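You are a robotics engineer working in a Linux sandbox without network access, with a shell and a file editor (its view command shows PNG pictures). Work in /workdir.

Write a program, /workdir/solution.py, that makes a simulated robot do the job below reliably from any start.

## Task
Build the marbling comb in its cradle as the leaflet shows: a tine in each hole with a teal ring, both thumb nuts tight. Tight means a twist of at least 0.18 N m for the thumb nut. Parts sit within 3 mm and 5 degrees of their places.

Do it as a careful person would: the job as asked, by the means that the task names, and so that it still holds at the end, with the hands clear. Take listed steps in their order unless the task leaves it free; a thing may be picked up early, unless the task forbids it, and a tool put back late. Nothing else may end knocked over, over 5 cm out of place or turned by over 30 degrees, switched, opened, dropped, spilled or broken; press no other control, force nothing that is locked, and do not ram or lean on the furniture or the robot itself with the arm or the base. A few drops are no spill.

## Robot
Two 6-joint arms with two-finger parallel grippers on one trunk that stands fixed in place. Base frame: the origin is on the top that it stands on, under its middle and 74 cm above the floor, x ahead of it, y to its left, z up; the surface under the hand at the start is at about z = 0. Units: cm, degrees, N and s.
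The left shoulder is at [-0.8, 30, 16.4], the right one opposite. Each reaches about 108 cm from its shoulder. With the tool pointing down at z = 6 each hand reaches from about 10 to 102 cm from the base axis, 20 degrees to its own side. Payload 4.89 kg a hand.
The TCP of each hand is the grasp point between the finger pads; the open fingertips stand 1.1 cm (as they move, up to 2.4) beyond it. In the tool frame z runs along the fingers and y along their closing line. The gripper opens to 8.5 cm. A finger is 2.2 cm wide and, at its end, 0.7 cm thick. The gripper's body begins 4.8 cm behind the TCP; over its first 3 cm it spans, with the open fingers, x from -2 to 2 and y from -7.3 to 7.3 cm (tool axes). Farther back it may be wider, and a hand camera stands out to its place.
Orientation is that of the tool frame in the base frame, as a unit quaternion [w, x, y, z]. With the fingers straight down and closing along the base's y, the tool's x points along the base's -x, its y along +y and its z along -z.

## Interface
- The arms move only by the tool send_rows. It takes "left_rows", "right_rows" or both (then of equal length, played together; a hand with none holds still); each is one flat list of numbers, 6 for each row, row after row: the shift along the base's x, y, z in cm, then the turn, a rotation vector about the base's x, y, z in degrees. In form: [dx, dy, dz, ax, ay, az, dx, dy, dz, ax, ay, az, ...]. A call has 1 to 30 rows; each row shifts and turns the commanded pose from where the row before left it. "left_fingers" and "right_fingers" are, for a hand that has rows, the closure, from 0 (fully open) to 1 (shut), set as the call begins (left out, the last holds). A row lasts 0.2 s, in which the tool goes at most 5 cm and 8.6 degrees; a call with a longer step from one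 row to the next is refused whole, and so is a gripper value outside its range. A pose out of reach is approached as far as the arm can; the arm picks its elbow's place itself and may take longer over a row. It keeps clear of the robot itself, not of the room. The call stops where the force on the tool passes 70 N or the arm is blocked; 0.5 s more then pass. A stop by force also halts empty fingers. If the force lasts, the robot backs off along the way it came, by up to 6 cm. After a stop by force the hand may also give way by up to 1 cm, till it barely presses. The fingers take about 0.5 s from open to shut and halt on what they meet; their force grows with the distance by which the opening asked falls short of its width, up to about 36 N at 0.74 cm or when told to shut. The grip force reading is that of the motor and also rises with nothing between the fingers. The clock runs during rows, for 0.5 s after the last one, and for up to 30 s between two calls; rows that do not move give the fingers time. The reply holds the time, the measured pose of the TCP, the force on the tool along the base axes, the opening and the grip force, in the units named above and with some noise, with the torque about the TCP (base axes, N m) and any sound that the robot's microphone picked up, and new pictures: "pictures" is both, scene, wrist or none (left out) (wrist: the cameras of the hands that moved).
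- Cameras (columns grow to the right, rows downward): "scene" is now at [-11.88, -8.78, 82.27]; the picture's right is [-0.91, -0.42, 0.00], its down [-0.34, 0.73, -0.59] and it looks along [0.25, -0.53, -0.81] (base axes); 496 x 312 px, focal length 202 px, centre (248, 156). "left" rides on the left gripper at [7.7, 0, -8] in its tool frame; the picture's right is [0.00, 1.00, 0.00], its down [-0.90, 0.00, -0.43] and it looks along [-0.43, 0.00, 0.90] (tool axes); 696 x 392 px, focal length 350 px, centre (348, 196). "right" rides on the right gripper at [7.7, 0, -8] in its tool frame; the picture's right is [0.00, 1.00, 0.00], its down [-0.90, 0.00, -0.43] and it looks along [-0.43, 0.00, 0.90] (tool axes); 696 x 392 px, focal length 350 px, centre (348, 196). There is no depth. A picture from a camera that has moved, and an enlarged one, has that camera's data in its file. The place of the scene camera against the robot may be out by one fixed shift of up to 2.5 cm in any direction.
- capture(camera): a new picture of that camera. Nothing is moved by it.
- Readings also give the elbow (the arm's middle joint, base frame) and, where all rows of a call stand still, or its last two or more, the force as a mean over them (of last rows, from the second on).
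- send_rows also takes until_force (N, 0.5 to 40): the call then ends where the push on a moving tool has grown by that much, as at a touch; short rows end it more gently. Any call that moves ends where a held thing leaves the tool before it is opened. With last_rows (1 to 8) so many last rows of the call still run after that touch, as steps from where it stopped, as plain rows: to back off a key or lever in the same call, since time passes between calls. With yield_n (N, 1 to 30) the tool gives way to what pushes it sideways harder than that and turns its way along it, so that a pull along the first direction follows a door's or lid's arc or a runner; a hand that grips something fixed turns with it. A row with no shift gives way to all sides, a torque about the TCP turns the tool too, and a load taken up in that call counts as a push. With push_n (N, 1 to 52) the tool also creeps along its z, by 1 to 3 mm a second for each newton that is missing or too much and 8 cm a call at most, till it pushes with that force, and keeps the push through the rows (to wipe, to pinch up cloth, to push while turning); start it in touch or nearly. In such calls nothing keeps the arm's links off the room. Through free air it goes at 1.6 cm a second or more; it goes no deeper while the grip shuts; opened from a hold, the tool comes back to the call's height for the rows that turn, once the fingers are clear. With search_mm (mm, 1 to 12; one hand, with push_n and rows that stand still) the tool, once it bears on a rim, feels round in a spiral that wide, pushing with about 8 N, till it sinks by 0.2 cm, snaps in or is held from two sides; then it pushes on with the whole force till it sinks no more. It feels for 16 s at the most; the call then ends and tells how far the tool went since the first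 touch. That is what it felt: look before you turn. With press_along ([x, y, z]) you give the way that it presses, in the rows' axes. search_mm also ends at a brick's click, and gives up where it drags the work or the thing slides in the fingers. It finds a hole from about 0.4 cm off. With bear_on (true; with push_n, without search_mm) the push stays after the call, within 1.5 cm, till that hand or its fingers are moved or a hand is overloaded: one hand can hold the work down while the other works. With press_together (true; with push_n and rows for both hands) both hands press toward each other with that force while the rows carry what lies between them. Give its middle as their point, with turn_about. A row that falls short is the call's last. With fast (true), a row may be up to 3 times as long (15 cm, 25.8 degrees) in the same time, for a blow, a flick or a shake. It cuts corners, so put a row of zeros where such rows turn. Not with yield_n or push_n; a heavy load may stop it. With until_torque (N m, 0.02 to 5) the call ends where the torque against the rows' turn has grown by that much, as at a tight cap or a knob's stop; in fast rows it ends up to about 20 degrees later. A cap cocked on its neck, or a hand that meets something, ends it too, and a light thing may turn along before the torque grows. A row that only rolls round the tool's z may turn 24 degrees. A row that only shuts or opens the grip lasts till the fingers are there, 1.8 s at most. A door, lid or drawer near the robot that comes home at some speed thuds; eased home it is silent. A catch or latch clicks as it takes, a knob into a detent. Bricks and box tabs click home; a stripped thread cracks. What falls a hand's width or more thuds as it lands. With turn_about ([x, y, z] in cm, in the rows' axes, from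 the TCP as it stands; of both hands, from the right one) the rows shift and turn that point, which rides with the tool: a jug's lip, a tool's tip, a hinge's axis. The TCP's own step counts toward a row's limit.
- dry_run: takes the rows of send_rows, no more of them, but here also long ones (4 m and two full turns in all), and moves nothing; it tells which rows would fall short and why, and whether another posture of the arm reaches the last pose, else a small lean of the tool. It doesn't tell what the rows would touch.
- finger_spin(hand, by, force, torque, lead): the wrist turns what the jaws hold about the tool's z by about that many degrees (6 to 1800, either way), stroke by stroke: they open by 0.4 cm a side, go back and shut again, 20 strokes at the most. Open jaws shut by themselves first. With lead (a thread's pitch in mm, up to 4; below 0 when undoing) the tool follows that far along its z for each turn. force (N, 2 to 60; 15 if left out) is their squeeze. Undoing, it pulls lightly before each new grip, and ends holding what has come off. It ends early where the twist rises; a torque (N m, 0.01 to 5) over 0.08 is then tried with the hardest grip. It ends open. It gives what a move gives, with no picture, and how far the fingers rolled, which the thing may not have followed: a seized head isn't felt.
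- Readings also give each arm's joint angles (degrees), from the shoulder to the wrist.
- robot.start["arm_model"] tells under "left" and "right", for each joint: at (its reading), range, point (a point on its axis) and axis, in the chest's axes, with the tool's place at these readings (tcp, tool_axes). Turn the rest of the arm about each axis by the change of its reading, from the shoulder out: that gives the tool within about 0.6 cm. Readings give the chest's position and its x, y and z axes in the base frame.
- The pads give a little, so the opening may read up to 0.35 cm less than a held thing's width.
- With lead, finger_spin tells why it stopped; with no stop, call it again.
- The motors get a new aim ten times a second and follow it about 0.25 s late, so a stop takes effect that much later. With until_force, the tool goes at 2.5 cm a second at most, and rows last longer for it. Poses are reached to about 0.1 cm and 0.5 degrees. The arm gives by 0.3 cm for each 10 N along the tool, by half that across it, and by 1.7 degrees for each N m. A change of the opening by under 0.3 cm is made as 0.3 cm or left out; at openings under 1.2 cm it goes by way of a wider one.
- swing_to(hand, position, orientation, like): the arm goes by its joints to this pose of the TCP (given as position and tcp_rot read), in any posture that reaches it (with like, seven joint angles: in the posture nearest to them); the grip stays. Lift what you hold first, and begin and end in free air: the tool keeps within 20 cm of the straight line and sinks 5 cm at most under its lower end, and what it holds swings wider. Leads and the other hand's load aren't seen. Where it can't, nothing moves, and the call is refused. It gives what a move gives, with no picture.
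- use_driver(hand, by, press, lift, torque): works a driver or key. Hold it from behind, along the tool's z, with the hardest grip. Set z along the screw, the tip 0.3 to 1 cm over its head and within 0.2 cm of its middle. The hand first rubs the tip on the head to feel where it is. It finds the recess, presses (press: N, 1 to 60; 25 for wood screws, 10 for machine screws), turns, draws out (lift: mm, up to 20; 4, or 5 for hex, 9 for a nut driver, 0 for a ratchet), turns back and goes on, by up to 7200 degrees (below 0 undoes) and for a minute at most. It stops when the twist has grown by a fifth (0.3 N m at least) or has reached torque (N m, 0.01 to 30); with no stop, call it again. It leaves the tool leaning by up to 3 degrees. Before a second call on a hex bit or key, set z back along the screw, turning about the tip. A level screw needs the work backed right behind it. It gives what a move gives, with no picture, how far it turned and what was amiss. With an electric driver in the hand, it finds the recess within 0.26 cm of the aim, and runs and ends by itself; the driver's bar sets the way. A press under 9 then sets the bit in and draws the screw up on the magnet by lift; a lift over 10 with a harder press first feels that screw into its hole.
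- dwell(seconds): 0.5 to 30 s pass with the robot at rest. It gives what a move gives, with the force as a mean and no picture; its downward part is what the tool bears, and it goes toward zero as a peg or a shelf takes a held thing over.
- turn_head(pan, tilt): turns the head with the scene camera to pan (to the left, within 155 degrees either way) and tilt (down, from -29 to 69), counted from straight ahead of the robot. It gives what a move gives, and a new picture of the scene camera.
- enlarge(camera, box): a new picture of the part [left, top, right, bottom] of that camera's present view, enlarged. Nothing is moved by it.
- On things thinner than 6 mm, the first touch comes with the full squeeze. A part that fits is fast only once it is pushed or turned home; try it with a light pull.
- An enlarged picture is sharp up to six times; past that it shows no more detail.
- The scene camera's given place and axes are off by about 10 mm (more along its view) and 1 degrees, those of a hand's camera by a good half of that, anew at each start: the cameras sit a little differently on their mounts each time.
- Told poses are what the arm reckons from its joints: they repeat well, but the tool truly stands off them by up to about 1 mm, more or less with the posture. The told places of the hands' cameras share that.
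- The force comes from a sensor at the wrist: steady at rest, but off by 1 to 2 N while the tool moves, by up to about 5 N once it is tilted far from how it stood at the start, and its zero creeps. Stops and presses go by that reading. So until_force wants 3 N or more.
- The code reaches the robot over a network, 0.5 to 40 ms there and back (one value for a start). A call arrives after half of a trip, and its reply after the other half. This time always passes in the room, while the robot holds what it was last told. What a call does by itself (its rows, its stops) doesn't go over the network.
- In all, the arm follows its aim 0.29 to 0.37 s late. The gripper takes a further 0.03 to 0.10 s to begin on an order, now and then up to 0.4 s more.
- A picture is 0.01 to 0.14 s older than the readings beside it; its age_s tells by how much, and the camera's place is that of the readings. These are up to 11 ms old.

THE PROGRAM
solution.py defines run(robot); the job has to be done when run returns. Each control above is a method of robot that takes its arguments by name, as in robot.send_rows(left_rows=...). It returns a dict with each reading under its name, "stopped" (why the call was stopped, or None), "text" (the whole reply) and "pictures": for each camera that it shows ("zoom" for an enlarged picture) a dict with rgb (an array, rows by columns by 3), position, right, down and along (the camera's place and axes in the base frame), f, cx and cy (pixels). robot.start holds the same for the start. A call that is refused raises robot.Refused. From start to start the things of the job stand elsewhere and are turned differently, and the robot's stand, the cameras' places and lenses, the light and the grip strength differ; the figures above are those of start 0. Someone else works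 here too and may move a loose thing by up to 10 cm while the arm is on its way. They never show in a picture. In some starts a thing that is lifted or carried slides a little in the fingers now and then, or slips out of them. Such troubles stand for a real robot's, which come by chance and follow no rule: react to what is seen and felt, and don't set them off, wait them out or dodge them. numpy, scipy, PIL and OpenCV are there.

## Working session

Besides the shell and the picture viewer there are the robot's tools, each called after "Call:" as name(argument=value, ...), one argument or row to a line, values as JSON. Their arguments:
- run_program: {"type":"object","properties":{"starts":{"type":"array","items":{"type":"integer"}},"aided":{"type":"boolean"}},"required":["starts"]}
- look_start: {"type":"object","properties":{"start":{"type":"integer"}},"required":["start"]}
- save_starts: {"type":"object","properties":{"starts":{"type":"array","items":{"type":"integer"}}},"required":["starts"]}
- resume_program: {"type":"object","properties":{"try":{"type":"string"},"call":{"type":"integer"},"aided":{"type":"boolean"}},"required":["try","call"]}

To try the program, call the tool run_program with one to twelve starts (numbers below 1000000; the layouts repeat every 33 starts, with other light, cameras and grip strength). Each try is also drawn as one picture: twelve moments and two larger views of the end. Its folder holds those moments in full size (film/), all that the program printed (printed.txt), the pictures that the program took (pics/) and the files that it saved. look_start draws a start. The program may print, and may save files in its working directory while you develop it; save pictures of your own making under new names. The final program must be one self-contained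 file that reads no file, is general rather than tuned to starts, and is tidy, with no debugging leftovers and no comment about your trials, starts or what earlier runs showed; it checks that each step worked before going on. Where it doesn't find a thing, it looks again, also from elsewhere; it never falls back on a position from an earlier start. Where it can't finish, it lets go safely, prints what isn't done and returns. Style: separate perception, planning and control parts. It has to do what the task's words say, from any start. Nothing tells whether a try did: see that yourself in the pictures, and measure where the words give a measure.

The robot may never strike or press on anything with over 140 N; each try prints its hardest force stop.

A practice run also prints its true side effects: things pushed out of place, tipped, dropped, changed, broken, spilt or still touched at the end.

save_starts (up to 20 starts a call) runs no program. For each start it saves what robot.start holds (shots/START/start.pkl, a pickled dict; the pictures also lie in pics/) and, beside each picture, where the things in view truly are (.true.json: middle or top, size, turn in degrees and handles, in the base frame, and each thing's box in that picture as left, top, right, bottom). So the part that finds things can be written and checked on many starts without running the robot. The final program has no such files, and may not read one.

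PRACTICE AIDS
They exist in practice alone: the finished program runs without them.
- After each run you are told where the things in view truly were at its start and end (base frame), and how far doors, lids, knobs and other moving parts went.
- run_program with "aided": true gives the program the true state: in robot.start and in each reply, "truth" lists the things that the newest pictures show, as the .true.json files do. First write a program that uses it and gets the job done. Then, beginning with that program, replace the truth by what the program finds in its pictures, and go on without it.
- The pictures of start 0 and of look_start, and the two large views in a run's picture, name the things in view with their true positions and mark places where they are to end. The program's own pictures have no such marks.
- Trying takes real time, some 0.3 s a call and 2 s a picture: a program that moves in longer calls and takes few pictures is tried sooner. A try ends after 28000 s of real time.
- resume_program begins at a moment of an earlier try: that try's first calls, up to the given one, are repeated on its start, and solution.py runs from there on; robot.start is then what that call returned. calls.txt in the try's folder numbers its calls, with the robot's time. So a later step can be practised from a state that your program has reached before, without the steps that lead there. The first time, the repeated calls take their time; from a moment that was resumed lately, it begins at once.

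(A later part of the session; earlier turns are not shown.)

```bash
cd /workdir/dev && cat parts/46_checks.py parts/47_locate.py; cat parts/60_control.py
```

```text
def ringed_holes(view, spine):
    """The holes that have a teal ring, or None if the picture does not tell for every hole."""
    rings = np.array([carry(spine.pose, circle(0.52, SPINE_TOP, x, y, 12)) for x, y in HOLES])
    seen = view.sees(rings)
    teal = (view.sample(view.paint("teal"), view.project(rings)) * seen).sum(1) / np.maximum(seen.sum(1), 1)
    if (seen.mean(1) < 0.5).any() or (np.abs(teal - 0.3) < 0.1).any():
        return None
    return [hole for hole, share in zip(HOLES, teal) if share > 0.3]


def shows_tine(view, pose, boxes):
    """Whether a tine's bare metal head shows where that pose puts it; None if the place is out of sight."""
    inside = np.concatenate([circle(0.3, z, count=8) for z in (SHANK + 0.3, TINE_TOP)])
    if view.sees(carry(pose, inside), boxes).mean() < 0.7:
        return None
    head = fit([view], TINE, pose, 0.25, np.array([0.12, 0.12, 0.1, 0.5, 0.5, 1e-3]), boxes, shift(), TINE.solids[:1])
    pixels = view.project(carry(head.pose, inside))
    grey, light = view.sample(view.paint("grey"), pixels).mean(), view.sample(view.light, pixels).mean()
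    print("   tine?", round(head.shown, 2), round(grey, 2), round(light, 2))
    return grey > 0.6 and head.shown + min(abs(light), 0.3) > 0.6


def fit_held(view, kind, tool, held):
    """Where a held part sits in the fingers: about as before, or else slid and swivelled between the pads."""
    across = unit(held[1, :3] * [1, 1, 0])
    pivot = frame(np.stack([np.cross(across, UP), across, UP], 1), carry(inverse(held), [PADS])[0])

    def attempt(slip, error, freedom):
        found = fit([view], kind, tool @ held @ pivot @ slip @ inverse(pivot), error, freedom, pivot=pivot)
        if kind is TINE:  # any piece of a shank looks like any other, but for the tip
            tip = found.traces[0].agrees(found.pose)[found.traces[0].points[:, 2] < 0.4]
            found.shown *= 0.7 + 0.3 * tip.sum() / max(len(tip), 1)
        return found

    for aslant in {TINE: (0, 3, -3), NUT: (0,)}.get(kind, ()):
        snug = attempt(turn(x=aslant), 0.25, AS_GRIPPED)
        change = step_between(tool @ held @ pivot @ turn(x=aslant), snug.pose @ pivot)
        if snug.shown > 0.8 and norm(change[:3]) < 0.3 and norm(change[3:]) < 3.5:
            return snug
    best = attempt(np.eye(4), 0.8 if kind.period else 0.3, SLID)
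    if best.shown < 0.8:
        x, z, swivel = grid((-0.5, 0, 0.5), (-0.4, 0.2) if kind.period else (0,), (-16, -10, -4, 4, 10, 16))
        fits = [best] + [attempt(slip, 0.4, SLID) for slip in shift(x, 0, z) @ turn(y=swivel)]
        best = max(fits, key=lambda f: (f.shown + 0.08 * (f is fits[0])) * min(f.in_view, fits[0].in_view))
    return best

def leads(view, kind, things):
    """Rough poses, each with its score, at which a picture may show a thing: on the table or on top of another."""
    boxes = [box for thing in things for box in thing.boxes()]
    found = Painting(view, kind, boxes).proposals(8)
    for box in [box for box in boxes if 2 < box.half[0] * box.half[1] < 100 and tilt_of(box.pose) < 10]:
        z = box.pose[2, 3] + box.half[2]
        found += Painting(view, kind, boxes, z).proposals(
            2, lambda seeds: box.distance(seeds * [1, 1, 0] + z * UP) < (kind.size if kind.period else 1.0))
    return [(pose, score) for pose, score in found if not in_conflict(kind, pose, view, things)]


def match_tine(views, close_ups, guess, spread, boxes):
    """Fits a loose tine.  Its shank mirrors the room and has no steady outline, so the paints have to vouch for it."""
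    paintings = [Painting(view, TINE, boxes, origin(guess @ inverse(LYING))[2]) for view in views]
    pose = match_paints(paintings, guess, spread)
    head, shank, *clutter = np.mean([list(painting.shares(pose @ inverse(LYING))) for painting in paintings], 0)
    edges = fit(close_ups, TINE, pose, 0.25, spread * [0.4, 0.4, 0.4, 0, 0, 0] + 1e-3, boxes, solids=TINE.solids[:1])
    print("   tine shown", np.round([head, shank, *clutter, edges.shown], 2))
    return replace(edges, pose=edges.pose if edges.shown > 0.7 else pose, shown=min(head, shank) - 0.4 * sum(clutter))


def slide(views, close_ups, kind, guess, boxes):
    """Fits a loose thing that may only have slid and turned on what it lies on."""
    if kind is TINE:
        return match_tine(views, close_ups, guess, np.array([0.6, 0.6, 0, 0, 0, 7]), boxes)
    return fit(close_ups, kind, guess, 0.6, ON_TABLE, boxes)


def refit(view, kind, pose, boxes):
    """A loose thing's pose, if the picture shows it about where that pose puts it."""
    found = slide([view], [view], kind, pose, boxes)
    print("   refit", kind.name, round(found.shown, 2), round(found.in_view, 2), step_between(pose, found.pose).round(2))
    return found.pose if found.shown >= (0.35 if kind is TINE else 0.7) and found.in_view >= 0.25 else None


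def tumble(views, close_ups, kind, guess, boxes):
    """Fits of a thing that may lie in any way near the guess."""
    if kind is TINE:
        return [match_tine(views, close_ups, guess, np.array([0.6, 0.6, 0.7, 9, 9, 9]), boxes)]
    paintings = [Painting(view, kind, boxes, guess[2, 3]) for view in views]
    pose = match_paints(paintings, guess, np.array([0.6, 0.6, 0.7, 4, 4, 4]) * np.repeat([1, kind.period > 0], 3))
    starts = pose @ shift(z=kind.marks[0].points[0, 2] - 0.3) @ kind.tumbles @ shift(*-kind.middle(np.eye(4)))
    return [fit(close_ups, kind, start, min(kind.size / 3, 1.3), ANY_WAY * [1, 1, 1, 3, 3, 3], boxes) for start in starts]


def laid_down(kind, pose, tilt):
    """The nearest pose with that tilt in which the thing lies on the table."""
    heading = turn(z=np.degrees(np.arctan2(pose[1, 2], pose[0, 2])))
    spin = yaw_of(inverse(heading @ turn(y=tilt_of(pose))) @ pose) if kind.period else 0.0
    turned = heading @ turn(y=tilt) @ turn(z=spin)
    pose = shift(*kind.middle(pose) - kind.middle(turned)) @ turned
    return shift(z=-kind.lowest(pose)) @ pose


def locate(views, close_ups, kind, guess, boxes):
    """A thing's pose near the guess, if these pictures from several sides agree on one.

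    It is taken to lie flat on the table, unless another pose fits far better, or a little and has a prop.
    """
    def merit(found):
        agreeing = np.concatenate([t.agrees(found.pose) for t in found.traces] + [[0]]).mean() * (kind.period > 0)
        return (found.shown + 0.3 * agreeing) * min(found.in_view / 0.5, 1) * (kind.lowest(found.pose) > -0.5)

    free = max(tumble(views, close_ups, kind, guess, boxes), key=merit)
    tilts = np.unique(tilt_of(np.array([kind.rest] + [hold.lie for hold in kind.holds[1:]])).round(3))
    laid = max((slide(views, close_ups, kind, laid_down(kind, free.pose, tilt), boxes) for tilt in tilts), key=merit)
    centres, radii = kind.rods.moved(free.pose).spheres()
    propped = min((box.distance(centres) - radii).min() for box in boxes) < 0.3 and (
        abs(tilt_of(free.pose) - tilt_of(laid.pose)) > 5 or kind.lowest(free.pose) > 0.4)
    best = free if merit(free) > merit(laid) + (0.02 if propped else 0.2) else laid
    print("   laid", round(merit(free), 2), round(tilt_of(free.pose)), round(merit(laid), 2), round(tilt_of(laid.pose)), propped, round(best.shown, 2), round(best.in_view, 2))
    if best.shown < kind.chance or best.in_view < 0.4:
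        return None
    return shift(z=max(0.0, -kind.lowest(best.pose))) @ best.pose
# =============================================================================
# Control
# =============================================================================

ROW_SHIFT, ROW_TURN, CALL_ROWS = 4.6, 8.0, 30


class Body:
    """The robot: its latest readings, its cameras, and the moves that it is given."""

    def __init__(self, robot):
        self.robot, self.state = robot, dict(robot.start)
        self.mounts = {side: np.zeros(6) for side in SIDES}  # how far each camera sits off its told place

    def call(self, control, **arguments):
        try:
            reply = getattr(self.robot, control)(**arguments)
        except self.robot.Refused as refusal:
            raise Failure(f"{control} was refused: {refusal}") from refusal
        self.state.update(reply)
        return reply

    # ---- readings ----

    def pose(self, side):
        axes = Rotation.from_quat(np.roll(self.state[side + "_tcp_rot"], -1)).as_matrix()
        return frame(axes, self.state[side + "_position"])

    def joints(self, side):
        return np.delete(np.array(self.state[side + "_joint angles"], float), 2)

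    def opening(self, side):
        return self.state[side + "_opening"]

    def holds(self, side, hold):
        return (abs(self.opening(side) - hold.width + 0.05) < min(0.35, 0.6 * hold.width)
                and self.state[side + "_grip_force"] > 6)

    def wrench(self, side):
        """Force on the tool, and torque about the TCP."""
        return np.array(self.state[side + "_ft_force"], float), np.array(self.state[side + "_ft_torque"], float)

    # ---- cameras ----

    def view(self, side, picture, whole=None):
        arm, other = ARMS[side], OTHER[side]
        links = (HEAD_COLUMN + arm.links(self.joints(side), arm.VISIBLE)[arm.ROOT]
                 + ARMS[other].links(self.joints(other), arm.VISIBLE)
                 + hand_shape(self.opening(other)).moved(self.pose(other)))
        fingers = [box.moved(self.pose(side)) for box in finger_boxes(self.opening(side))]
        picture = dict(picture, position=origin(self.pose(side) @ CAMERA))  # so that pictures and moves agree
        return View(side, picture, self.mounts[side], fingers, links, whole)

    def look(self, side):
        return self.view(side, self.call("capture", camera=side)["pictures"][side])

    def magnify(self, side, whole, points):
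        """An enlarged picture of the part of the whole view that holds the points."""
        pixels = np.clip(whole.project(points), 0, whole.size)
        size = whole.size * np.clip((np.ptp(pixels, axis=0) / whole.size).max() + 0.03, 0.25, 1)
        corner = np.clip((pixels.min(0) + pixels.max(0) - size) / 2, 0, whole.size - size)
        box = [int(value) for value in (*corner, *(corner + size))]
        return self.view(side, self.call("enlarge", camera=side, box=box)["pictures"]["zoom"], whole)

    # ---- moves ----

    def rows(self, side, poses, start=None):
        return step_between(np.concatenate([[self.pose(side) if start is None else start], poses[:-1]]), poses)

    def follow(self, side, poses, opening=None, start=None, **options):
        """Takes the tool through the poses, one for each row; tells whether it was stopped.

        The rows lead on from where the tool is, or from the start that it was last sent to.
        """
        rows = self.rows(side, np.asarray(poses), start)
        if opening is not None:
            options[side + "_fingers"] = float(np.clip(1 - opening / FULL_OPENING, 0, 1))
        for first in range(0, len(rows), CALL_ROWS):
            options[side + "_rows"] = rows[first:first + CALL_ROWS].ravel().tolist()
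            stopped = self.call("send_rows", **options)["stopped"]
            if stopped and "left the tool" in stopped and not opening:
                raise Dropped(f"the part slipped from the {side} hand")
            if stopped:
                return True
        return False

    def set_fingers(self, side, opening):
        self.follow(side, [self.pose(side)], opening)

    def glide(self, side, goal, pace=1.0, **options):
        """A straight move at that share of the top speed; tells whether it was stopped."""
        start = self.pose(side)
        return self.follow(side, between(start, goal, eased(effort(step_between(start, goal)) / pace)), **options)

    def settle(self, side, goal, within=0.04):
        """Takes out what is left between the tool and the goal."""
        for _ in range(3):
            left = step_between(self.pose(side), goal)
            if norm(left[:3]) < within and norm(left[3:]) < 6 * within:
                return
            self.glide(side, goal, 0.5)
        if norm(left[:3]) > 0.5 or norm(left[3:]) > 2:
            raise Failure(f"the {side} hand falls short of its aim")

    def lower(self, side, goal, entry, touch):
        """Goes straight down to the goal or a touch, creeping at the end and at that height over it.

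        Gives how far the tool stays short.
        """
        heights = [self.pose(side)[2, 3] - goal[2, 3]]
        while heights[-1] > 0:
            creep = heights[-1] < 0.5 or -0.5 < heights[-1] - entry < 0.6
            heights.append(max(0.0, heights[-1] - (0.1 if creep else 0.3)))
        self.follow(side, shift(z=heights[1:] or [0.0]) @ goal, until_force=touch)
        return self.pose(side)[2, 3] - goal[2, 3]

    def route_poses(self, side, route):
        arm, poses = ARMS[side], []
        for start, end in zip([self.joints(side)] + route, route):
            fine = np.linspace(start, end, 100)
            along = arm.pose(fine)
            spent = np.concatenate([[0], np.cumsum(effort(step_between(along[:-1], along[1:])) + 1e-6)])
            shares = np.interp(eased(spent[-1]) * spent[-1], spent, np.linspace(0, 1, len(fine)))
            poses.append(arm.pose(start + shares[:, None] * (end - start)))
        return np.concatenate(poses)

    def travel(self, side, route, opening=None):
        poses = self.route_poses(side, route)
        if self.follow(side, np.concatenate([poses, poses[-1:]]), opening):
            raise Failure(f"the {side} arm was stopped on its way")
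        if swing(self.joints(side), route[-1]) > 8:
            raise Failure(f"the {side} arm did not arrive")

    def can_follow(self, side, route, then=()):
        """Asks the robot whether it could go along the route, and from there straight through further poses."""
        poses = self.route_poses(side, route)
        picks = np.linspace(len(poses) - 1, 0, min(len(poses), CALL_ROWS - len(then)))[::-1]
        poses = np.array([*poses[np.round(picks).astype(int)], *then])
        try:
            return "every row is in reach" in self.call("dry_run", **{side + "_rows": self.rows(side, poses).ravel().tolist()})["text"]
        except Failure:
            return False


class Crank:
    """A hand at a nut, that turns about the nut's axis and follows its thread; angles grow clockwise."""

    def __init__(self, body, stroke, nut, centre):
        self.body, self.side, self.grip, self.arc = body, stroke.side, stroke.grip, stroke.arc
        self.nut, self.centre, self.angle, self.shut = nut, centre, stroke.arc / 2, False
        self.idle = np.polynomial.Polynomial([0.0])

    def tool(self, angle):
        return shift(*self.centre, self.nut.pose[2, 3]) @ turn(z=-angle) @ self.grip

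    def turn_to(self, angle):
        start, pace = self.angle, 0.6 if self.shut else 1.0
        angles = start + (angle - start) * eased(abs(angle - start) / ROW_TURN / pace)
        sinking = np.minimum(PITCH * (angles - start) / 360, self.nut.local[2, 3] - NUT_DOWN) * self.shut
        if self.body.follow(self.side, shift(z=-sinking) @ self.tool(angles), start=self.tool(start)):
            raise Failure("the hand was stopped as it turned about the nut")
        self.angle, self.nut.local = angle, shift(z=-sinking[-1]) @ self.nut.local

    def take_hold(self, angle=0.0):
        self.let_go()
        self.turn_to(angle)
        self.body.settle(self.side, self.tool(angle), 0.12)
        self.body.set_fingers(self.side, 0)
        self.shut = True
        if not self.body.holds(self.side, NUT.holds[0]):
            raise Failure("the fingers missed the nut")

    def let_go(self):
        if self.shut:
            self.body.set_fingers(self.side, NUT.holds[0].opening)
            self.shut = False

    def twist(self):
        """The torque about the nut's axis that the wrist feels."""
        force, torque = self.body.wrench(self.side)
        lever = (origin(self.body.pose(self.side)) - vec(*self.centre, 0)) / 100
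        return torque[2] + np.cross(lever, force)[2] - self.idle(self.angle)

    def steps(self, angle, size):
        """Turns to the angle in steps, and yields the twist at rest after each."""
        for angle in np.linspace(self.angle, angle, round(abs(angle - self.angle) / size) + 1)[1:]:
            self.turn_to(angle)
            yield self.twist()

    def tare(self, arc):
        """Learns what the wrist's sensor reads along that arc with the fingers open."""
        self.let_go()
        self.turn_to(0)
        readings = [(self.angle, twist) for end in (arc, 0) for twist in self.steps(end, STEP)]
        self.idle = np.polynomial.Polynomial.fit(*np.transpose(readings), 2)
        print("   idle", np.round(readings, 2)[:, 1])


def effort(steps):
    """How many rows each step takes at the top speed."""
    return np.maximum(norm(steps[..., :3]) / ROW_SHIFT, norm(steps[..., 3:]) / ROW_TURN)


def eased(rows):
    """How far along a move of that many full rows each row ends, if it starts and stops gently."""
    for count in range(1, int(rows) + 6):
        order = np.arange(count)
        sizes = np.minimum(1, np.minimum(0.5 * (order + 1), 0.3 * (count - order)))
        if sizes.sum() >= rows:
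            break
    return np.cumsum(sizes) / sizes.sum()
```

```bash
cd /workdir/dev && cat parts/50_planning.py
```

```text
# =============================================================================
# Planning
# =============================================================================

# Room is told in four figures: what the robot's own limits leave, the gap from the arm to the things,
# the gap from the held part to the things, and the height of hand and part over the travel floor.
CLOSE = np.array([0.0, 0.12, -np.inf, -np.inf])
TRAVEL = np.array([1.5, 2.0, 2.0, 0.0])
AMPLE = 6.0  # more room than this is not told apart
LOW_FLOOR, HIGH_FLOOR = 7.0, 29.0  # over the job's loose things, and over whatever else may stand about
SWING = np.array([1.0, 1.0, 0.7, 0.5, 0.45, 0.25])  # about how far the hand goes for a degree of each joint
TUCKED = np.array([[0, -15, 100, 85, 90, 0], [0, -40, 110, 70, 90, 0]], float)
CORNER_LEANS, CORNER_BITE = np.array([24.0, 34, 44]), 0.52  # and how far under a lying head's middle the pads reach
HOVER = 2.0  # a held part is aimed from this far over its seat
STAND_OFF = 9.0  # the empty hand comes and goes along its own axis, and looks from this far back
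STOP_OVER_COST = 8.0
LANDINGS = flat(0, np.array([-0.3, 0.3]), np.array([5, -5]))  # how far off a part may come to lie on the table
MIDDLE = np.array([34.0, 0.0, 0.0])  # where both arms reach with ease
STEP = 7.5  # a nut is turned by whole numbers of this angle
STROKES = (30, 37.5, FACE, 2 * FACE, 3 * FACE, 4 * FACE)  # whole faces keep the pads flat on the nut


@dataclass
class Rig:
    """An arm as it is to move: its opening, its hold on a part, and that part's pose in the tool frame."""

    side: str
    opening: float
    hold: Hold = None
    held: np.ndarray = None

    @property
    def kind(self):
        return self.hold.kind


@dataclass
class Move:
    """One carry: which hand takes the part, how (the tool's pose in the part's frame), and where to."""

    cost: float
    side: str
    hold: Hold
    grip: np.ndarray
    seat: Seat


@dataclass
class Stroke:
    """How a nut is turned: which hand, its pose from the nut's foot at the stroke's start, and how far it turns."""

    cost: float
    side: str
    grip: np.ndarray
    arc: float


@cache
def grips(hold, to_carry=True):
    """The tool's poses, in a part's frame, that make this hold, and what each costs.

    A round part is carried to its seat only so that the camera sees past it.  A tine can also be
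    held by the very corner of the pads, which leaves the fingers clear of the table as it lies.
    """
    kind = hold.kind
    leans = [lean for lean in hold.leans if lean > -15 or kind.period or not (hold.usual and to_carry)]
    lean, offset, yaw = grid(leans, hold.offsets, (0,) if hold.usual else (0, 180))
    slant, low_corner = np.radians(np.abs(lean)), np.interp(np.abs(lean), [0, 20, 45], [1.1, 0.6, 0.3])
    tips = shift(np.sign(lean) * (1.1 * np.cos(slant) - low_corner), 0, hold.lowest + 1.1 * np.sin(slant))
    poses = inverse(hold.lie) @ flat(offset, 0, yaw) @ tips @ tool_axes(0, lean)
    costs = (lean / np.where((lean < 0) & hold.usual, 16, 25)) ** 2 + 0.3 * np.abs(offset)
    if kind is TINE and hold.usual:
        slant = np.radians(90 - LYING_TILT - CORNER_LEANS)
        tips = shift(1.1 - CORNER_BITE / 2 / np.sin(slant), 0, CORNER_BITE / 2 / np.cos(slant))
        poses = np.concatenate([poses, shift(z=HEAD) @ tool_axes(0, CORNER_LEANS) @ tips])
        costs = np.concatenate([costs, 2 + ((CORNER_LEANS - 34) / 20) ** 2])
    poses = poses @ shift(z=-finger_reach(hold.width))
    centres, radii = hand_shape(hold.opening).moved(poses).spheres()
    clear = np.min([box.distance(centres) - radii for box in kind.boxes], (0, 2)) > 0.2
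    return poses[clear], costs[clear]


def turns(kind):
    """The turns about its upright that leave a part as it is."""
    return turn(z=np.arange(0, 360, kind.period or 15))


def swing(start, end):
    return norm((end - start) * SWING)


class Planner:
    """Chooses postures and routes from what is known of the robot and the table."""

    def __init__(self, body, world):
        self.body, self.world, self.rest, self.known = body, world, {}, {}
        self.failed = []  # parts, and moves that did not work out with them

    def idle(self, side):
        """The posture of the other arm while this one works."""
        return self.rest.get(OTHER[side], self.body.joints(OTHER[side]))

    def room(self, rig, joints, idle=None):
        """The four figures of room for each posture; idle is the other arm's posture, if not the present one."""
        joints = np.asarray(joints, float)
        room = np.full(joints.shape[:-1] + (4,), -np.inf)
        arm, other = ARMS[rig.side], OTHER[rig.side]
        able = arm.slack(np.nan_to_num(joints)) > -1
        if not able.any():
            return room
        joints, idle = joints[able], self.body.joints(other) if idle is None else idle
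        tool, links = arm.pose(joints), arm.links(joints)
        idle_tool, idle_opening = ARMS[other].pose(idle), self.body.opening(other)
        hand = hand_keep_out(rig.opening).moved(tool)
        beside = HEAD_COLUMN + ARMS[other].links(idle)
        rest_of_robot = beside + hand_keep_out(idle_opening).moved(idle_tool)
        limits = [arm.slack(joints), (hand + links[arm.WRIST]).gaps(links[arm.ROOT]).min(-1) - KEEP_OUT,
                  (hand + links[arm.MOVING]).gaps(rest_of_robot).min(-1) - KEEP_OUT]
        hand = hand_shape(rig.opening).moved(tool)
        limits.append(10 * (self.gap(links[arm.SHOULDERS]) - 0.15))
        arm_gap = np.minimum(self.gap(hand), self.gap(links[arm.OUTER]) - 0.8)
        load_gap, height = np.full(len(joints), AMPLE), self.height(hand)
        if rig.hold:
            load = rig.kind.rods.moved(tool @ np.broadcast_to(rig.held, able.shape + (4, 4))[able])
            robot = links[arm.ROOT] + beside + hand_shape(idle_opening).moved(idle_tool)
            limits.append(2 * (load.gaps(robot).min(-1) - 0.3))
            load_gap, height = self.gap(load), np.minimum(height, self.height(load))
        room[able] = np.stack([np.min(limits, 0), arm_gap, load_gap, height], -1)
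        return room

    def gap(self, rods):
        """The least gap from the rods to the table and the things on it."""
        centres, radii = rods.spheres()
        gaps = np.minimum(centres[..., 2] - radii, AMPLE)
        for thing in self.world.things:
            near = norm(centres - thing.middle()) < radii + 1.3 * thing.kind.size + AMPLE
            points, sizes = centres[near], np.broadcast_to(radii, near.shape)[near]
            if len(points):
                gaps[near] = np.min([gaps[near]] + [box.distance(points) - sizes for box in thing.boxes()], 0)
        return gaps.min(-1)

    def height(self, rods):
        """How far the rods stay over the travel floor, which is low only round the job's things."""
        ends, radii = np.concatenate([rods.a, rods.b], -2), np.tile(rods.radius, 2)
        away = np.full(ends.shape[:-1], np.inf)
        for thing in self.world.things if self.rest else ():
            if thing.kind is not LEAFLET:
                away = np.minimum(away, norm((ends - thing.middle())[..., :2]) - thing.kind.size)
        return (ends[..., 2] - radii - np.interp(away, [16, 30], [LOW_FLOOR, HIGH_FLOOR])).min(-1)

    # ---- routes ----

    def route(self, rig, goal):
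        """Postures that lead from the present one to the goal in straight legs of the joints, or None."""
        arm = ARMS[rig.side]
        ends = np.stack([self.body.joints(rig.side), goal])
        ends_room = np.maximum(self.room(rig, ends), -20)

        def passable(joints):
            easing = ends_room - 0.1 + 0.12 * swing(joints[:, None], ends)[..., None]
            return (self.room(rig, joints) >= np.minimum(easing.min(1), TRAVEL)).all(-1)

        def leg_is_free(start, end):
            return passable(np.linspace(start, end, int(swing(start, end) / 1.5) + 3)[1:-1]).all()

        if leg_is_free(*ends):
            return [goal]
        line = arm.pose(np.linspace(*ends, 5))
        outward = unit((origin(line) - arm.foot) * [1, 1, 0])
        stops = [arm.joints(shift(*(out * outward + up * UP).T) @ line)
                 for out, up in ((0, 4), (0, 10), (0, 22), (7, 4), (12, 12), (-10, 10), (-20, 22))]
        headings = np.concatenate([ends[:, 0], np.arange(ends[:, 0].min() - 30, ends[:, 0].max() + 31, 30)])
        heading, posture, roll = grid(headings, range(len(TUCKED)), ends[:, 5])
        stops.append(TUCKED[posture] + np.outer(heading, np.eye(6)[0]) + np.outer(roll, np.eye(6)[5]))
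        stops = np.concatenate(stops)
        stops = np.concatenate([ends, stops[(self.room(rig, stops) >= TRAVEL).all(-1)]])
        lengths, checked = swing(stops[:, None], stops) + 8, set()
        lengths[0, 1] = 0
        for _ in range(250):
            before, way = dijkstra(lengths, indices=0, return_predecessors=True)[1], [1]
            if before[1] < 0:
                break
            while way[0]:
                way.insert(0, before[way[0]])
            for leg in zip(way, way[1:]):
                if leg not in checked and not leg_is_free(*stops[list(leg)]):
                    lengths[leg] = 0
                    break
                checked.add(leg)
            else:
                return list(stops[way[1:]])
        return None

    def choose_rests(self):
        """For each arm, the folded posture in which it is least in the other one's way."""
        places = np.concatenate([carry(self.world.all(CRADLE)[0].pose, dots([-10, -5, 0, 5, 10], [0], 12))]
                                + [[thing.middle() + 6 * UP] for thing in self.world.things if thing.kind.holds])
        place, yaw, lean = grid(range(len(places)), np.arange(0, 360, 45), (0, 25))
        chosen = {}
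        for side, arm in ARMS.items():
            working = ARMS[OTHER[side]]
            joints = working.joints(shift(*places[place].T) @ tool_axes(yaw, lean))
            joints = joints[working.slack(np.nan_to_num(joints)) > 0]
            busy = working.links(joints)[arm.MOVING] + hand_keep_out(4).moved(working.pose(joints))
            rests = TUCKED[0] + np.outer(np.arange(-165, 166, 15), np.eye(6)[0])
            rests = rests[(self.room(Rig(side, FULL_OPENING), rests, TUCKED[0] - [90, 0, 0, 0, 0, 0]) >= TRAVEL).all(-1)]
            gaps = [np.minimum(busy.gaps(arm.links(rest) + hand_keep_out(4).moved(arm.pose(rest))).min(-1), 6).sum()
                    for rest in rests]
            chosen[side] = rests[np.argmax(np.array(gaps) / max(len(joints), 1) - 0.0005 * np.abs(rests[:, 0]))]
        self.rest = chosen

    def sweep(self, side):
        """The headings between which the arm's shoulder can turn from its rest without meeting a thing."""
        arm, headings = ARMS[side], np.arange(-180.0, 181, 2)
        links = arm.links(TUCKED[0] + np.outer(headings, np.eye(6)[0]))
        barred, rest = headings[self.gap(links[arm.SHOULDERS]) < 0.3], self.rest[side][0]
        return barred[barred < rest].max(initial=-180) - 3, barred[barred > rest].min(initial=180) + 3

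    # ---- viewpoints ----

    def viewpoints(self, sides, points, weights, distance, unlike=()):
        """Hands and postures whose camera sees the most of the weighted points, the best first.

        Postures in which the camera stands or is turned as in one of the unlike views count less.
        """
        aims, left = [], weights.copy()
        while len(aims) < 10 and left.max() > 0.05 * weights.max():
            aims.append(points[left.argmax()])
            left[norm(points - aims[-1]) < 0.3 * distance] = 0
        aims.append(np.average(points, axis=0, weights=weights))
        aim, yaw, slope = grid(range(len(aims)), np.arange(0, 360, 30), (0, 18, 36))
        axes = (tool_axes(yaw, slope - 25.5) @ CAMERA)[:, :3, :3]
        tools = frame(axes, np.array(aims)[aim] - distance * axes[:, :, 2]) @ inverse(CAMERA)
        screens, choices = [box for thing in self.world.things for box in thing.boxes()
                            if thing.kind is LEAFLET or box.distance(points).min() > 0.1], []
        for side in sides:
            arm, other, idle = ARMS[side], ARMS[OTHER[side]], self.idle(side)
            rig, joints = Rig(side, self.body.opening(side)), arm.joints(tools)
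            low, high = self.sweep(side) if self.rest else (-180, 180)
            fine = ((self.room(rig, joints, idle) >= TRAVEL + [0.5, 0.5, 0, 0]).all(-1)
                    & (joints[:, 0] > low) & (joints[:, 0] < high))
            joints, poses = joints[fine], tools[fine]
            in_tool = carry(inverse(poses), points)
            x, y, z = np.moveaxis(carry(inverse(CAMERA), in_tool), -1, 0)
            seen = (np.abs(x) < 0.88 * z) & (np.abs(y) < 0.48 * z) & (norm(vec(x, y, z)) < 1.5 * distance)
            for box in finger_boxes(rig.opening):
                seen &= ~box.blocks(origin(CAMERA), in_tool)
            worth = 1 / (1 + swing(self.body.joints(side), joints) / 400)
            for view in unlike:
                change = step_between(view.told, poses @ CAMERA)
                worth = worth * np.clip(norm(change[:, 3:]) / 110, 0.05, 1) * np.clip(norm(change[:, :3]) / distance * 2, 0.2, 1)
            in_the_way = HEAD_COLUMN + other.links(idle, arm.VISIBLE) + hand_shape(4)[8:].moved(other.pose(idle))
            for k in np.argsort(-(seen @ weights) * worth)[:50]:
                links = in_the_way + arm.links(joints[k], arm.VISIBLE)[arm.ROOT]
                clear = ~hidden(origin(poses[k] @ CAMERA), points[seen[k]], screens, links)
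                choices.append((weights[seen[k]] @ clear * worth[k], side, joints[k]))
        return [choice[1:] for choice in sorted(choices, key=lambda choice: -choice[0]) if choice[0] > 0]

    # ---- carries ----

    def strain(self, side, hold, tools, held, rise, stand_off=STAND_OFF):
        """What it costs to work at each pose of the tool; infinite where it cannot be done.

        The empty hand needs its stand-off behind the pose, the loaded one a rise above it.
        """
        arm, idle, (low, high) = ARMS[side], self.idle(side), self.sweep(side)
        joints = arm.joints(np.stack([tools, tools @ shift(z=-stand_off), shift(z=rise) @ tools]))
        with np.errstate(invalid="ignore"):
            fine = ((swing(joints[:1], joints) < 45) & (joints[..., 0] > low) & (joints[..., 0] < high)).all(0)
        room = np.full(tools.shape[:-2] + (4,), np.inf)
        for stage, loaded in zip(joints, (False, False, True)):
            load = (hold, np.broadcast_to(held, tools.shape)[fine]) if loaded else ()
            room[fine] = np.minimum(room[fine], self.room(Rig(side, hold.opening, *load), stage[fine], idle))
            fine &= (room >= CLOSE).all(-1)
        cost = 6 * np.clip(1 - room[..., 0] / 3.2, 0, 1) ** 2 + 2 * np.clip(1 - room[..., 1] / 0.6, 0, 1) ** 2
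        return np.where(fine, cost, np.inf)

    def ways(self, side, hold, pose, rise):
        """What it costs to hold a part at that pose, for each of the hold's grips and the part's turns."""
        key = (side, hold, rise, np.array([pose] + [thing.pose for thing in self.world.things]).tobytes())
            tools = grips(hold)[0][:, None]
            self.known[key] = self.strain(side, hold, pose @ turns(hold.kind) @ tools, inverse(tools), rise)

    def takes(self, part, side, hold):
        with self.world.supposing(without=[part]):
            return self.ways(side, hold, part.pose, lift_for(part)) + grips(hold)[1][:, None]

    def can_take(self, part):
        """Whether a hand can take the part up in several ways without much strain."""
        return sum((self.takes(part, side, part.kind.holds[0]) < STOP_OVER_COST).sum() for side in SIDES) >= 3

    def moves(self, part, seat, holds=None):
        """The carries that take the part straight to the seat, the best first; by the usual hold if none is given."""
        moves = []
        for side, hold in product(SIDES, holds or part.kind.holds[:1]):
            takes, tools = self.takes(part, side, hold), turns(part.kind) @ grips(hold)[0][:, None]
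            if not np.isfinite(takes).any():
                continue
            with self.world.supposing(without=[part]):
                puts = np.min([self.ways(side, hold, shift(z=fall) @ seat.pose, seat.depth + HOVER) + fall / 2
                               for fall in seat.falls], 0)
            reach = swing(self.body.joints(side), ARMS[side].joints(part.pose @ tools))
            totals = takes + np.nan_to_num(reach) / 250 + puts.min(1)[:, None]
            for failed in [move for tried, move in self.failed if tried is part and (move.side, move.hold) == (side, hold)]:
                totals += 1.5 * (norm(step_between(failed.grip, tools)[..., 3:]) < 25)
            moves += [Move(totals[g, t], side, hold, tools[g, t], seat) for g, t in np.argwhere(np.isfinite(totals))]
        return sorted(moves, key=lambda move: move.cost)

    def cost(self, part, seat):
        return min([move.cost for move in self.moves(part, seat)[:1]], default=np.inf)

    def table_seats(self, part, near, lies=None):
        """Places on the table, near that point, where the part can be left: at rest, or in one of these lies."""
        kind, bare = part.kind, self.world.bare
        middles = bare[(bare[:, :2] % 2 == 0).all(1)]
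        place, heading = grid(range(len(middles)), kind.headings(15 if kind.period else 30))
        poses, rods = flat(*middles[place, :2].T, heading), kind.rods.moved(kind.rest)
        patch = dots(*(np.arange(axis.min() - 1.5, axis.max() + 1.6) for axis in np.concatenate([rods.a, rods.b]).T[:2]), 0)
        poses = poses[np.isin(np.round(carry(poses, patch)) @ [1000, 1, 0], bare @ [1000, 1, 0]).mean(1) > 0.95]
        centres, radii = rods.moved(poses).spheres()
        gaps = np.min([(box.distance(centres) - radii).min(-1) for box in self.world.boxes(but=[part])], 0)
        variety = np.random.default_rng(0).exponential(12, len(poses))
        ranks = norm((origin(poses) - near)[:, :2]) + 8 * np.clip(3.5 - gaps, 0, None) + variety
        poses = poses[[k for k in np.argsort(ranks) if gaps[k] > 1.3][:70]]
        return [Seat(None, pose @ lie, falls=(0.0, 0.2, 0.45))
                for pose, lie in zip(poses, cycle([kind.rest] if lies is None else lies))]

    def stop_overs(self, part, seats, built=(), holds=None):
        """Carries to places from which the part can go on to each of the seats, once those parts are built in."""
        kind, found, ahead = part.kind, [], origin(seats[0].pose)
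        stops = [seat for holder in self.world.all(HOLDER) if kind is TINE and not holds
                 for seat in holder_seats(holder) if not self.world.occupant(seat)]
        for count, stop in enumerate(stops + self.table_seats(part, ahead + 20 * unit(MIDDLE - ahead))):
            if moves := self.moves(part, stop, holds)[:2]:
                landings = [stop.local] if stop.base else stop.local @ inverse(kind.rest) @ LANDINGS @ kind.rest
                with self.world.supposing(without=[part]), self.world.supposing_built(built):
                    onward = max(self.cost(Thing(kind, local, stop.base), seat) for seat in seats for local in landings)
                found += [replace(move, cost=move.cost + onward) for move in moves if np.isfinite(onward)]
            if found and min(move.cost for move in found) < 3 + 4 * (kind is TINE) + 0.2 * count:
                break
        return sorted(found, key=lambda move: move.cost)

    def rescues(self, part, seats, built=()):
        """Carries that lay a fallen part where it can be taken as usual, or else turn it halfway up."""
        holds = part.kind.holds[1:]
        if part.base is not None:
            return []
        return self.stop_overs(part, seats, built, holds) or sorted(
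            [move for stop in self.table_seats(part, MIDDLE, part.kind.halfway) for move in self.moves(part, stop, holds)[:2]],
            key=lambda move: move.cost)

    def options(self, part, seat, patience):
        """Carries that bring the part on toward the seat: straight ones up to that cost, stop-overs, the rest."""
        straight = self.moves(part, seat)
        yield from [move for move in straight if move.cost < patience][:10]
        yield from self.stop_overs(part, [seat])[:8]
        yield from [move for move in straight if move.cost >= patience][:10]
        yield from self.rescues(part, [seat])[:10]

    def pairs(self, parts, seats):
        """Which part is to go to which seat, as part and seat; the easiest first."""
        with self.world.supposing(without=[part for part in parts if part.kind is TINE]):
            costs = np.array([[min(self.cost(part, seat), 3 * STOP_OVER_COST) for seat in seats] for part in parts])
        pairs = [(parts[p], seats[s]) for p, s in zip(*linear_sum_assignment(costs))]
        return sorted(pairs, key=lambda pair: (min(self.cost(*pair), 3 * STOP_OVER_COST), not self.can_take(pair[0])))

    def puts(self, rig, seat):
        """How the held part can be turned in the seat, and from what height it is let go; the best first."""
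        turned, fall = grid(range(len(turns(rig.kind))), seat.falls)
        turned = turns(rig.kind)[turned]
        tools = shift(z=fall) @ seat.pose @ turned @ inverse(rig.held)
        costs = (self.strain(rig.side, rig.hold, tools, rig.held, seat.depth + HOVER) + fall
                 + np.nan_to_num(swing(self.body.joints(rig.side), ARMS[rig.side].joints(tools))) / 250)
        return [(turned[k], fall[k]) for k in np.argsort(costs) if np.isfinite(costs[k])]

    def strokes(self, seat):
        """Ways to turn a nut clockwise on that stud, the best first."""
        (holds, costs), strokes = grips(NUT.holds[0], to_carry=False), []
        down = shift(*origin(seat.pose) + (NUT_DOWN - seat.local[2, 3]) * UP)
        axes = turn(z=-np.arange(0, 360, STEP)) @ holds[:, None]
        for side in SIDES:
            with self.world.supposing(without=[self.world.occupant(seat)]):
                turning, coming = (self.strain(side, NUT.holds[0], down @ axes, inverse(holds[:, None]), NUT_CATCH, back)
                                   for back in (0.0, STAND_OFF))
            joints = ARMS[side].joints(down @ axes)
            smooth = np.nan_to_num(swing(joints, np.roll(joints, 1, 1)), nan=99) < 15
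            worst = turning
            for count, arc in enumerate(np.arange(STEP, STROKES[-1] + 1, STEP), 1):
                worst = np.maximum(worst, np.roll(np.where(smooth, turning, np.inf), -count, 1))
                totals = (np.maximum(worst, np.roll(coming, -(count // 2), 1)) + 0.3 * costs[:, None]
                          + 300 / arc + 2 * (arc < FACE))
                strokes += [Stroke(totals[g, t], side, axes[g, t], arc) for g, t in enumerate(totals.argmin(1))
                            if arc in STROKES and np.isfinite(totals[g, t])]
        return sorted(strokes, key=lambda stroke: stroke.cost)


def lift_for(part):
    """How far a part has to be raised to be clear of where it sits."""
    return max(LOW_FLOOR + 0.5 - part.pose[2, 3], 3.0 if part.base is None else SHANK + 1.5 if part.kind is TINE else 4.0)
```

```bash
cd /workdir/dev && sed -n 1,330p parts/70_job.py
```

```text
# =============================================================================
# Job
# =============================================================================

TABLE = dots(np.arange(-8, 81, 4), np.arange(-108, 109, 4), 0)  # where things are looked for
PROBES = 0.16 * np.array([(0, 0), (1, 0), (-1, 0), (0, 1), (0, -1), (2, 0), (-2, 0), (1, 1), (-1, -1), (1, -1), (-1, 1),
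                          (3, 0), (-3, 0)])  # where a part is offered, in turn: along the pads and across them
RUN_DOWN = NUT_DOWN + 0.4 * PITCH  # so far a nut turns freely
WANTED_TWIST, LEAST_TWIST = 0.35, 0.22  # a nut is turned up to the one; the other has to do if the fingers slip
HOLDING_TWIST = 0.15  # so much a tight nut bears when it is tried the other way


class Mover:
    """Brings the arms to postures, one at a time, by planned routes that the robot has confirmed."""

    def __init__(self, body, planner):
        self.body, self.planner = body, planner

    def go(self, rig, joints, then=()):
        """Tells whether there was a way to the posture, and on through the further poses."""
        route = self.planner.route(rig, joints)
        if route is None or not self.body.can_follow(rig.side, route, then):
            print("   no way", route is None, self.body.state["text"][:250] if route is not None else joints.round())
            return False
        self.body.travel(rig.side, route)
        return True

    def empty(self, side):
        return Rig(side, self.body.opening(side))

    def park(self, side):
        rest = self.planner.rest.get(side)
        return rest is None or swing(self.body.joints(side), rest) < 3 or self.go(self.empty(side), rest)

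    def prepare(self, side, opening=None):
        """Gets the other arm out of this one's way, and sets this one's fingers."""
        if not (self.park(OTHER[side]) or self.park(side) and self.park(OTHER[side])):
            raise Failure(f"the {OTHER[side]} arm finds no way to its rest")
        if opening and abs(self.body.opening(side) - opening) > 0.3:
            self.body.set_fingers(side, opening)

    def look_at(self, points, distance, weights=None, sides=SIDES, unlike=()):
        weights = np.ones(len(points)) if weights is None else weights
        for side, joints in self.planner.viewpoints(sides, points, weights, distance, unlike)[:12]:
            self.prepare(side)
            if self.go(self.empty(side), joints):
                return self.body.look(side)
        raise Failure("no camera can be brought to the place")


class Scout:
    """Finds the things and keeps the world true to the pictures."""

    def __init__(self, body, world, mover):
        self.body, self.world, self.mover = body, world, mover
        self.examined = None  # the thing that a search has just found

    def likely_places(self):
        """Weights for the table's points: high before the hands, low far from them."""
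        middle = np.mean([self.body.robot.start[side + "_position"] for side in SIDES], 0) * [0, 1, 0] + [28, 0, 0]
        weights = np.exp(-norm((TABLE - middle) / [32, 48, 1]) ** 4) + 0.02 * np.exp(-norm(TABLE - middle) / 60)
        return weights * np.all([norm(TABLE - arm.foot) > 9 for arm in ARMS.values()], 0)

    def survey(self):
        """Looks about till every part is found; then finds the cameras' mounts from closer looks."""
        stock, weights, followed = Stock(), self.likely_places(), []
        views = [self.body.look(side) for side in SIDES]
        for _ in range(16):
            for view in views:
                stock.add(view)
                self.world.things = stock.things()
                weights[view.sees(TABLE, self.world.boxes()) & (norm(TABLE - origin(view.pose)) < 75)] *= 0.15
            if len(self.world.things) == sum(WANTED.values()):
                break
            for box in self.world.boxes():
                weights[box.distance(TABLE) < 1] = 0
            hints = [hint for hint in stock.hints() if all(norm(hint[0] - done) > 3 for done in followed)]
            if hints and len(stock.views) > 3 + 2 * len(followed):
                followed.append(hints[0][0])
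                views = [self.mover.look_at(hints[0], 42)]
            else:
                views = [self.mover.look_at(TABLE, 50, weights)]
        else:
            raise Failure("not all parts were found")
        stock.calibrate(self.body.mounts)
        self.mover.planner.choose_rests()
        for side in sorted(SIDES, key=lambda side: side != views[-1].side):
            self.calibrate(stock, side)
        self.world.bare = stock.bare_table()
        for holder in self.world.all(HOLDER):
            self.world.things += [Thing(TINE, seat.local, holder) for seat in holder_seats(holder)]

    def calibrate(self, stock, side):
        things = [thing for thing in self.world.things if thing.kind.period == 180]
        points = [carry(thing.pose, oblong(*2 * thing.kind.boxes[0].half[:2], 2)) for thing in things]
        weights = np.repeat([3.0 if thing.kind is SPINE else 1.0 for thing in things], 4)
        views = []
        while len(views) < 5:
            views.append(self.mover.look_at(np.concatenate(points), 30, weights, [side], views))
            stock.add(views[-1])
            self.world.things = stock.things()
            doubt = stock.calibrate(self.body.mounts)[side]
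            print("   mount", side, self.body.mounts[side].round(2), round(doubt, 3))
            if len(views) > 1 and doubt < 0.05:
                return

    def others(self, thing):
        return self.world.boxes(but=[thing])

    def confirm(self, thing, view):
        """Fits a thing that stands loose anew, and fails if it is no longer about there."""
        before, found = thing.pose, refit(view, thing.kind, thing.pose, self.others(thing))
        if found is None and thing is self.examined:
            return
        if found is None:
            self.world.lose(thing, thing.middle())
        else:
            thing.put(found)
        if found is None or not same_place(thing.kind, before, found, 1.0):
            raise Moved(f"the {thing.kind.name} is not where it was")

    def as_seen(self, views, seat, guess, boxes=()):
        """The seat's pose by these pictures of its base, which takes out their camera's own small errors."""
        if seat.base is None:
            return guess
        base = fit(views, seat.base.kind, guess @ inverse(seat.local), 0.3, NEARLY_KNOWN,
                   self.others(seat.base) + list(boxes), seat.local @ shift(z=seat.depth))
        print("   base", round(base.shown, 2), round(base.in_view, 2), step_between(guess, base.pose @ seat.local).round(2))
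        return base.pose @ seat.local if base.shown > 0.5 else guess

    def sits(self, part, view):
        """Whether the picture shows the part where the world has it."""
        pose = self.as_seen([view], Seat(part.base, part.local), part.pose)
        if part.base is None:
            found = refit(view, part.kind, pose, self.others(part))
            print("   lies", found is not None and step_between(pose, found).round(2))
            part.put(pose if found is None else found)
            return found is not None
        if part.kind is TINE:
            return shows_tine(view, pose, self.others(part))
        found = fit([view], part.kind, pose, 0.5, ANY_WAY * (1 if part.kind.period else 0.2), self.others(part))
        ends = [(x * part.kind.size * 0.8, 0, 0) for x in (-1, 1)] if part.kind.period else [(0, 0, 0.7)]
        off = carry(found.pose, ends) - carry(pose, ends)
        print("   seated", round(found.shown, 2), round(found.in_view, 2), step_between(pose, found.pose).round(2), off.round(2).ravel())
        return found.shown > 0.55 and norm(off).max() < 0.75 and np.abs(off[:, 2]).max() < 0.4

    def inspect(self, parts):
        """Those of the parts that do not show in their seats, from any of three sides."""
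        points, views = np.concatenate([carry(part.pose, part.kind.solids[0].corners) for part in parts]), []
        while parts and len(views) < 3:
            views.append(self.mover.look_at(points, 26, unlike=views))
            parts = [part for part in parts if not self.sits(part, views[-1])]
        return parts

    def read_rings(self, spine):
        points, views = carry(spine.pose, vec(*np.transpose(HOLES), SPINE_TOP)), []
        while len(views) < 4:
            views.append(self.mover.look_at(points, 24, unlike=views))
            found = fit(views[-1:], SPINE, spine.pose, 0.4, NEARLY_KNOWN, self.others(spine))
            if holes := ringed_holes(views[-1], Thing(SPINE, found.pose)):
                return holes
        raise Failure("the rings could not be read")

    def find(self, part, seats, near):
        """Finds a part whose place is in doubt: near that point, in one of the seats or else lying about."""
        self.world.lose(part, near)
        for supposed in [Thing(part.kind, seat.local, seat.base) for seat in seats
                         if seat.base and norm((origin(seat.pose) - near)[:2]) < 6]:
            points = carry(supposed.pose, part.kind.solids[0].corners)
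            with self.world.supposing(added=[supposed]):
                sits = self.sits(supposed, self.mover.look_at(points, 24))
            if sits:
                self.world.place(part, supposed.base, supposed.local)
                break
        self.search()

    def search(self):
        """Finds the lost things again."""
        for thing, near in list(self.world.lost.items()):
            with self.world.supposing(without=[other for other in self.world.things if other.base is thing]):
                pose = self.hunt(thing.kind, near)
            self.world.place(thing, None, pose)
            self.examined = thing

    def hunt(self, kind, near):
        """Looks round that point and then farther off; the weaker a lead, the later it is followed."""
        cells, boxes = near * [1, 1, 0] + dots(*[np.arange(-45, 46, 2.5)] * 2, 0.6), self.world.boxes()
        cells = cells[np.min([box.distance(cells) for box in boxes] + [norm(cells - arm.foot) - 7 for arm in ARMS.values()], 0) > 0.3]
        weights, views, pool, refuted = np.exp(-norm((cells - near)[:, :2]) / 9), [], [], []
        for least in np.linspace(0.72, 0.35, 20):
            views = views[-1:] + [self.mover.look_at(cells, 30 + kind.size, weights, unlike=views[-1:])]
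            weights[views[-1].sees(cells, boxes) & (norm(cells - origin(views[-1].pose)) < 48 + kind.size)] *= 0.2
            pool += [(score - norm(kind.middle(guess) - near) / 200, guess)
                     for guess, score in leads(views[-1], kind, self.world.things)]
            for score, guess in sorted(pool, key=lambda lead: -lead[0]):
                if score > least and all(norm(kind.middle(guess) - place) > 2 for place in refuted):
                    print("   lead", kind.middle(guess).round(1), round(score, 2))
                    if (pose := self.examine(kind, guess)) is not None:
                        return pose
                    refuted.append(kind.middle(guess))
        raise Failure(f"the {kind.name} was not found again")

    def examine(self, kind, guess):
        """The pose of a thing that lies about there, by close pictures from two or three sides; None if they show none."""
        views, close_ups = [], []
        while len(views) < 3:
            points = kind.corners(guess)[::5]
            try:
                views.append(self.mover.look_at(points, 21 + kind.size / 2, unlike=views))
            except Failure:
                return None
            close_ups.append(self.body.magnify(views[-1].side, views[-1], np.concatenate([points - 1, points + 1])))
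            if len(views) > 1 and (pose := locate(views, close_ups, kind, guess, self.world.boxes())) is not None:
                print("   located", kind.middle(pose).round(2), round(tilt_of(pose), 1))
                return pose
            again = [lead for lead in leads(views[-1], kind, self.world.things)
                     if norm(kind.middle(lead[0]) - kind.middle(guess)) < 2 + kind.size / 3]
            if not again and len(views) > 1:
                return None
            guess = max(again, key=lambda lead: lead[1], default=[guess])[0]
        return None


class Carrier:
    """Takes parts and puts them in their seats."""

    def __init__(self, body, world, planner, mover, scout):
        self.body, self.world, self.planner, self.mover, self.scout = body, world, planner, mover, scout

    def bring(self, part, seat):
        """Gets the part into the seat, by way of a stop-over if need be."""
        patience = STOP_OVER_COST
        for _ in range(8):
            if self.world.occupant(seat) is part:
                return
            if self.carry(part, self.planner.options(part, seat, patience)):
                patience = np.inf
        raise Failure(f"the {part.kind.name} could not be put in its place")

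    def carry(self, part, moves):
        """Makes the first of the moves that the robot can make, and tells whether it went as planned.

        If not, the part is left lying and the world knows where.
        """
        move = next((move for move in moves if self.approach(part, move)), None)
        if move is None:
            raise Failure(f"no hand can carry the {part.kind.name}")
        print(f"{self.body.state['time']:.0f} carry", part.kind.name, move.side, part.kind.holds.index(move.hold), round(move.cost, 1), origin(part.pose).round(1), origin(move.seat.pose).round(1))
        rig, source = Rig(move.side, move.hold.width, move.hold), Seat(part.base, part.local)
        try:
            self.take(part, rig, move.grip)
            self.put(part, rig, move.seat)
            self.let_go(rig)
        except Failure as failure:
            print(f"Trying again, as {failure}.")
            if not isinstance(failure, (Dropped, Moved)):
                self.planner.failed.append((part, move))
            self.recover(part, rig, [move.seat, source])
            return False
        if not self.scout.sits(part, self.body.look(rig.side)):
            self.scout.find(part, [Seat(part.base, part.local)], part.middle())
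        return True

    def recover(self, part, rig, seats):
        """Empties the hand and finds the part, which may have fallen into one of the seats."""
        if self.body.holds(rig.side, rig.hold):
            self.put_away(part, rig)
        near = origin(self.body.pose(rig.side))
        self.let_go(rig)
        if part in self.world.things:
            self.scout.search()
            seats, near = [Seat(part.base, part.local)], part.middle()
        self.scout.find(part, seats, near)

    def put_away(self, part, rig):
        """Sets the held part down in a free place on the table, lying at rest or else as it was taken."""
        near = origin(self.body.pose(rig.side))
        seats = self.planner.table_seats(part, near) + self.planner.table_seats(part, near, [rig.hold.lie])
        for seat in islice((seat for seat in seats if self.planner.puts(rig, seat)), 4):
            try:
                return self.put(part, rig, seat)
            except Dropped:
                return
            except Failure as failure:
                print(f"Trying elsewhere, as {failure}.")
        tool = self.body.pose(rig.side)
        self.body.glide(rig.side, shift(z=-tool[2, 3]) @ tool, 0.1, until_force=5)

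    def let_go(self, rig):
        self.body.set_fingers(rig.side, rig.hold.opening)
        self.body.glide(rig.side, self.body.pose(rig.side) @ shift(z=-STAND_OFF), 0.3)

    def approach(self, part, move):
        """Goes to the stand-off over the part, if the robot confirms both ends of the move."""
        side, seat, arm = move.side, move.seat, ARMS[move.side]
        self.mover.prepare(side, move.hold.opening)
        with self.world.supposing(without=[part]):
            places = self.planner.puts(Rig(side, move.hold.width, move.hold, inverse(move.grip)), seat)[:2]
        for tool in [shift(z=fall) @ seat.pose @ turned @ move.grip for turned, fall in places]:
            route = self.planner.route(self.mover.empty(side), arm.joints(shift(z=seat.depth + HOVER) @ tool))
            if route is not None and self.body.can_follow(side, route, [tool, tool @ shift(z=-STAND_OFF)]):
                tool = part.pose @ move.grip
                return self.mover.go(self.mover.empty(side), arm.joints(tool @ shift(z=-STAND_OFF)),
                                     [tool, shift(z=lift_for(part)) @ tool])
            print("   put not confirmed", route is None, self.body.state["text"][:250])
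        return False

    def take(self, part, rig, grip):
        body, side, kind = self.body, rig.side, part.kind
        for back in (5.0, 0.0):
            view = body.look(side)
            self.scout.confirm(part.base or part, view)
            pose = self.scout.as_seen([view], Seat(part.base, part.local), part.pose)
            if kind is TINE and part.base and shows_tine(view, pose, self.scout.others(part)) is False:
                raise Failure("the tine did not show in its holder")
            tool = pose @ grip
            touched = body.glide(side, tool @ shift(z=-back), 0.3, **({} if back else {"until_force": 7}))
            if touched and norm(origin(body.pose(side)) - origin(tool)) > 0.3:
                raise Failure(f"the fingers met something on their way to the {kind.name}")
        self.scout.examined = None
        body.settle(side, shift(z=0.12) @ body.pose(side) if touched else tool)
        body.set_fingers(side, 0)
        if not body.holds(side, rig.hold):
            raise Failure(f"the fingers missed the {kind.name}")
        rig.held = inverse(body.pose(side)) @ pose
        self.world.lose(part, part.middle())
        body.glide(side, shift(z=lift_for(part)) @ body.pose(side), 0.25)

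    def sight(self, rig, seat=None, seat_pose=None):
        """Looks where the part sits in the fingers; given a seat, also gives where that is."""
```

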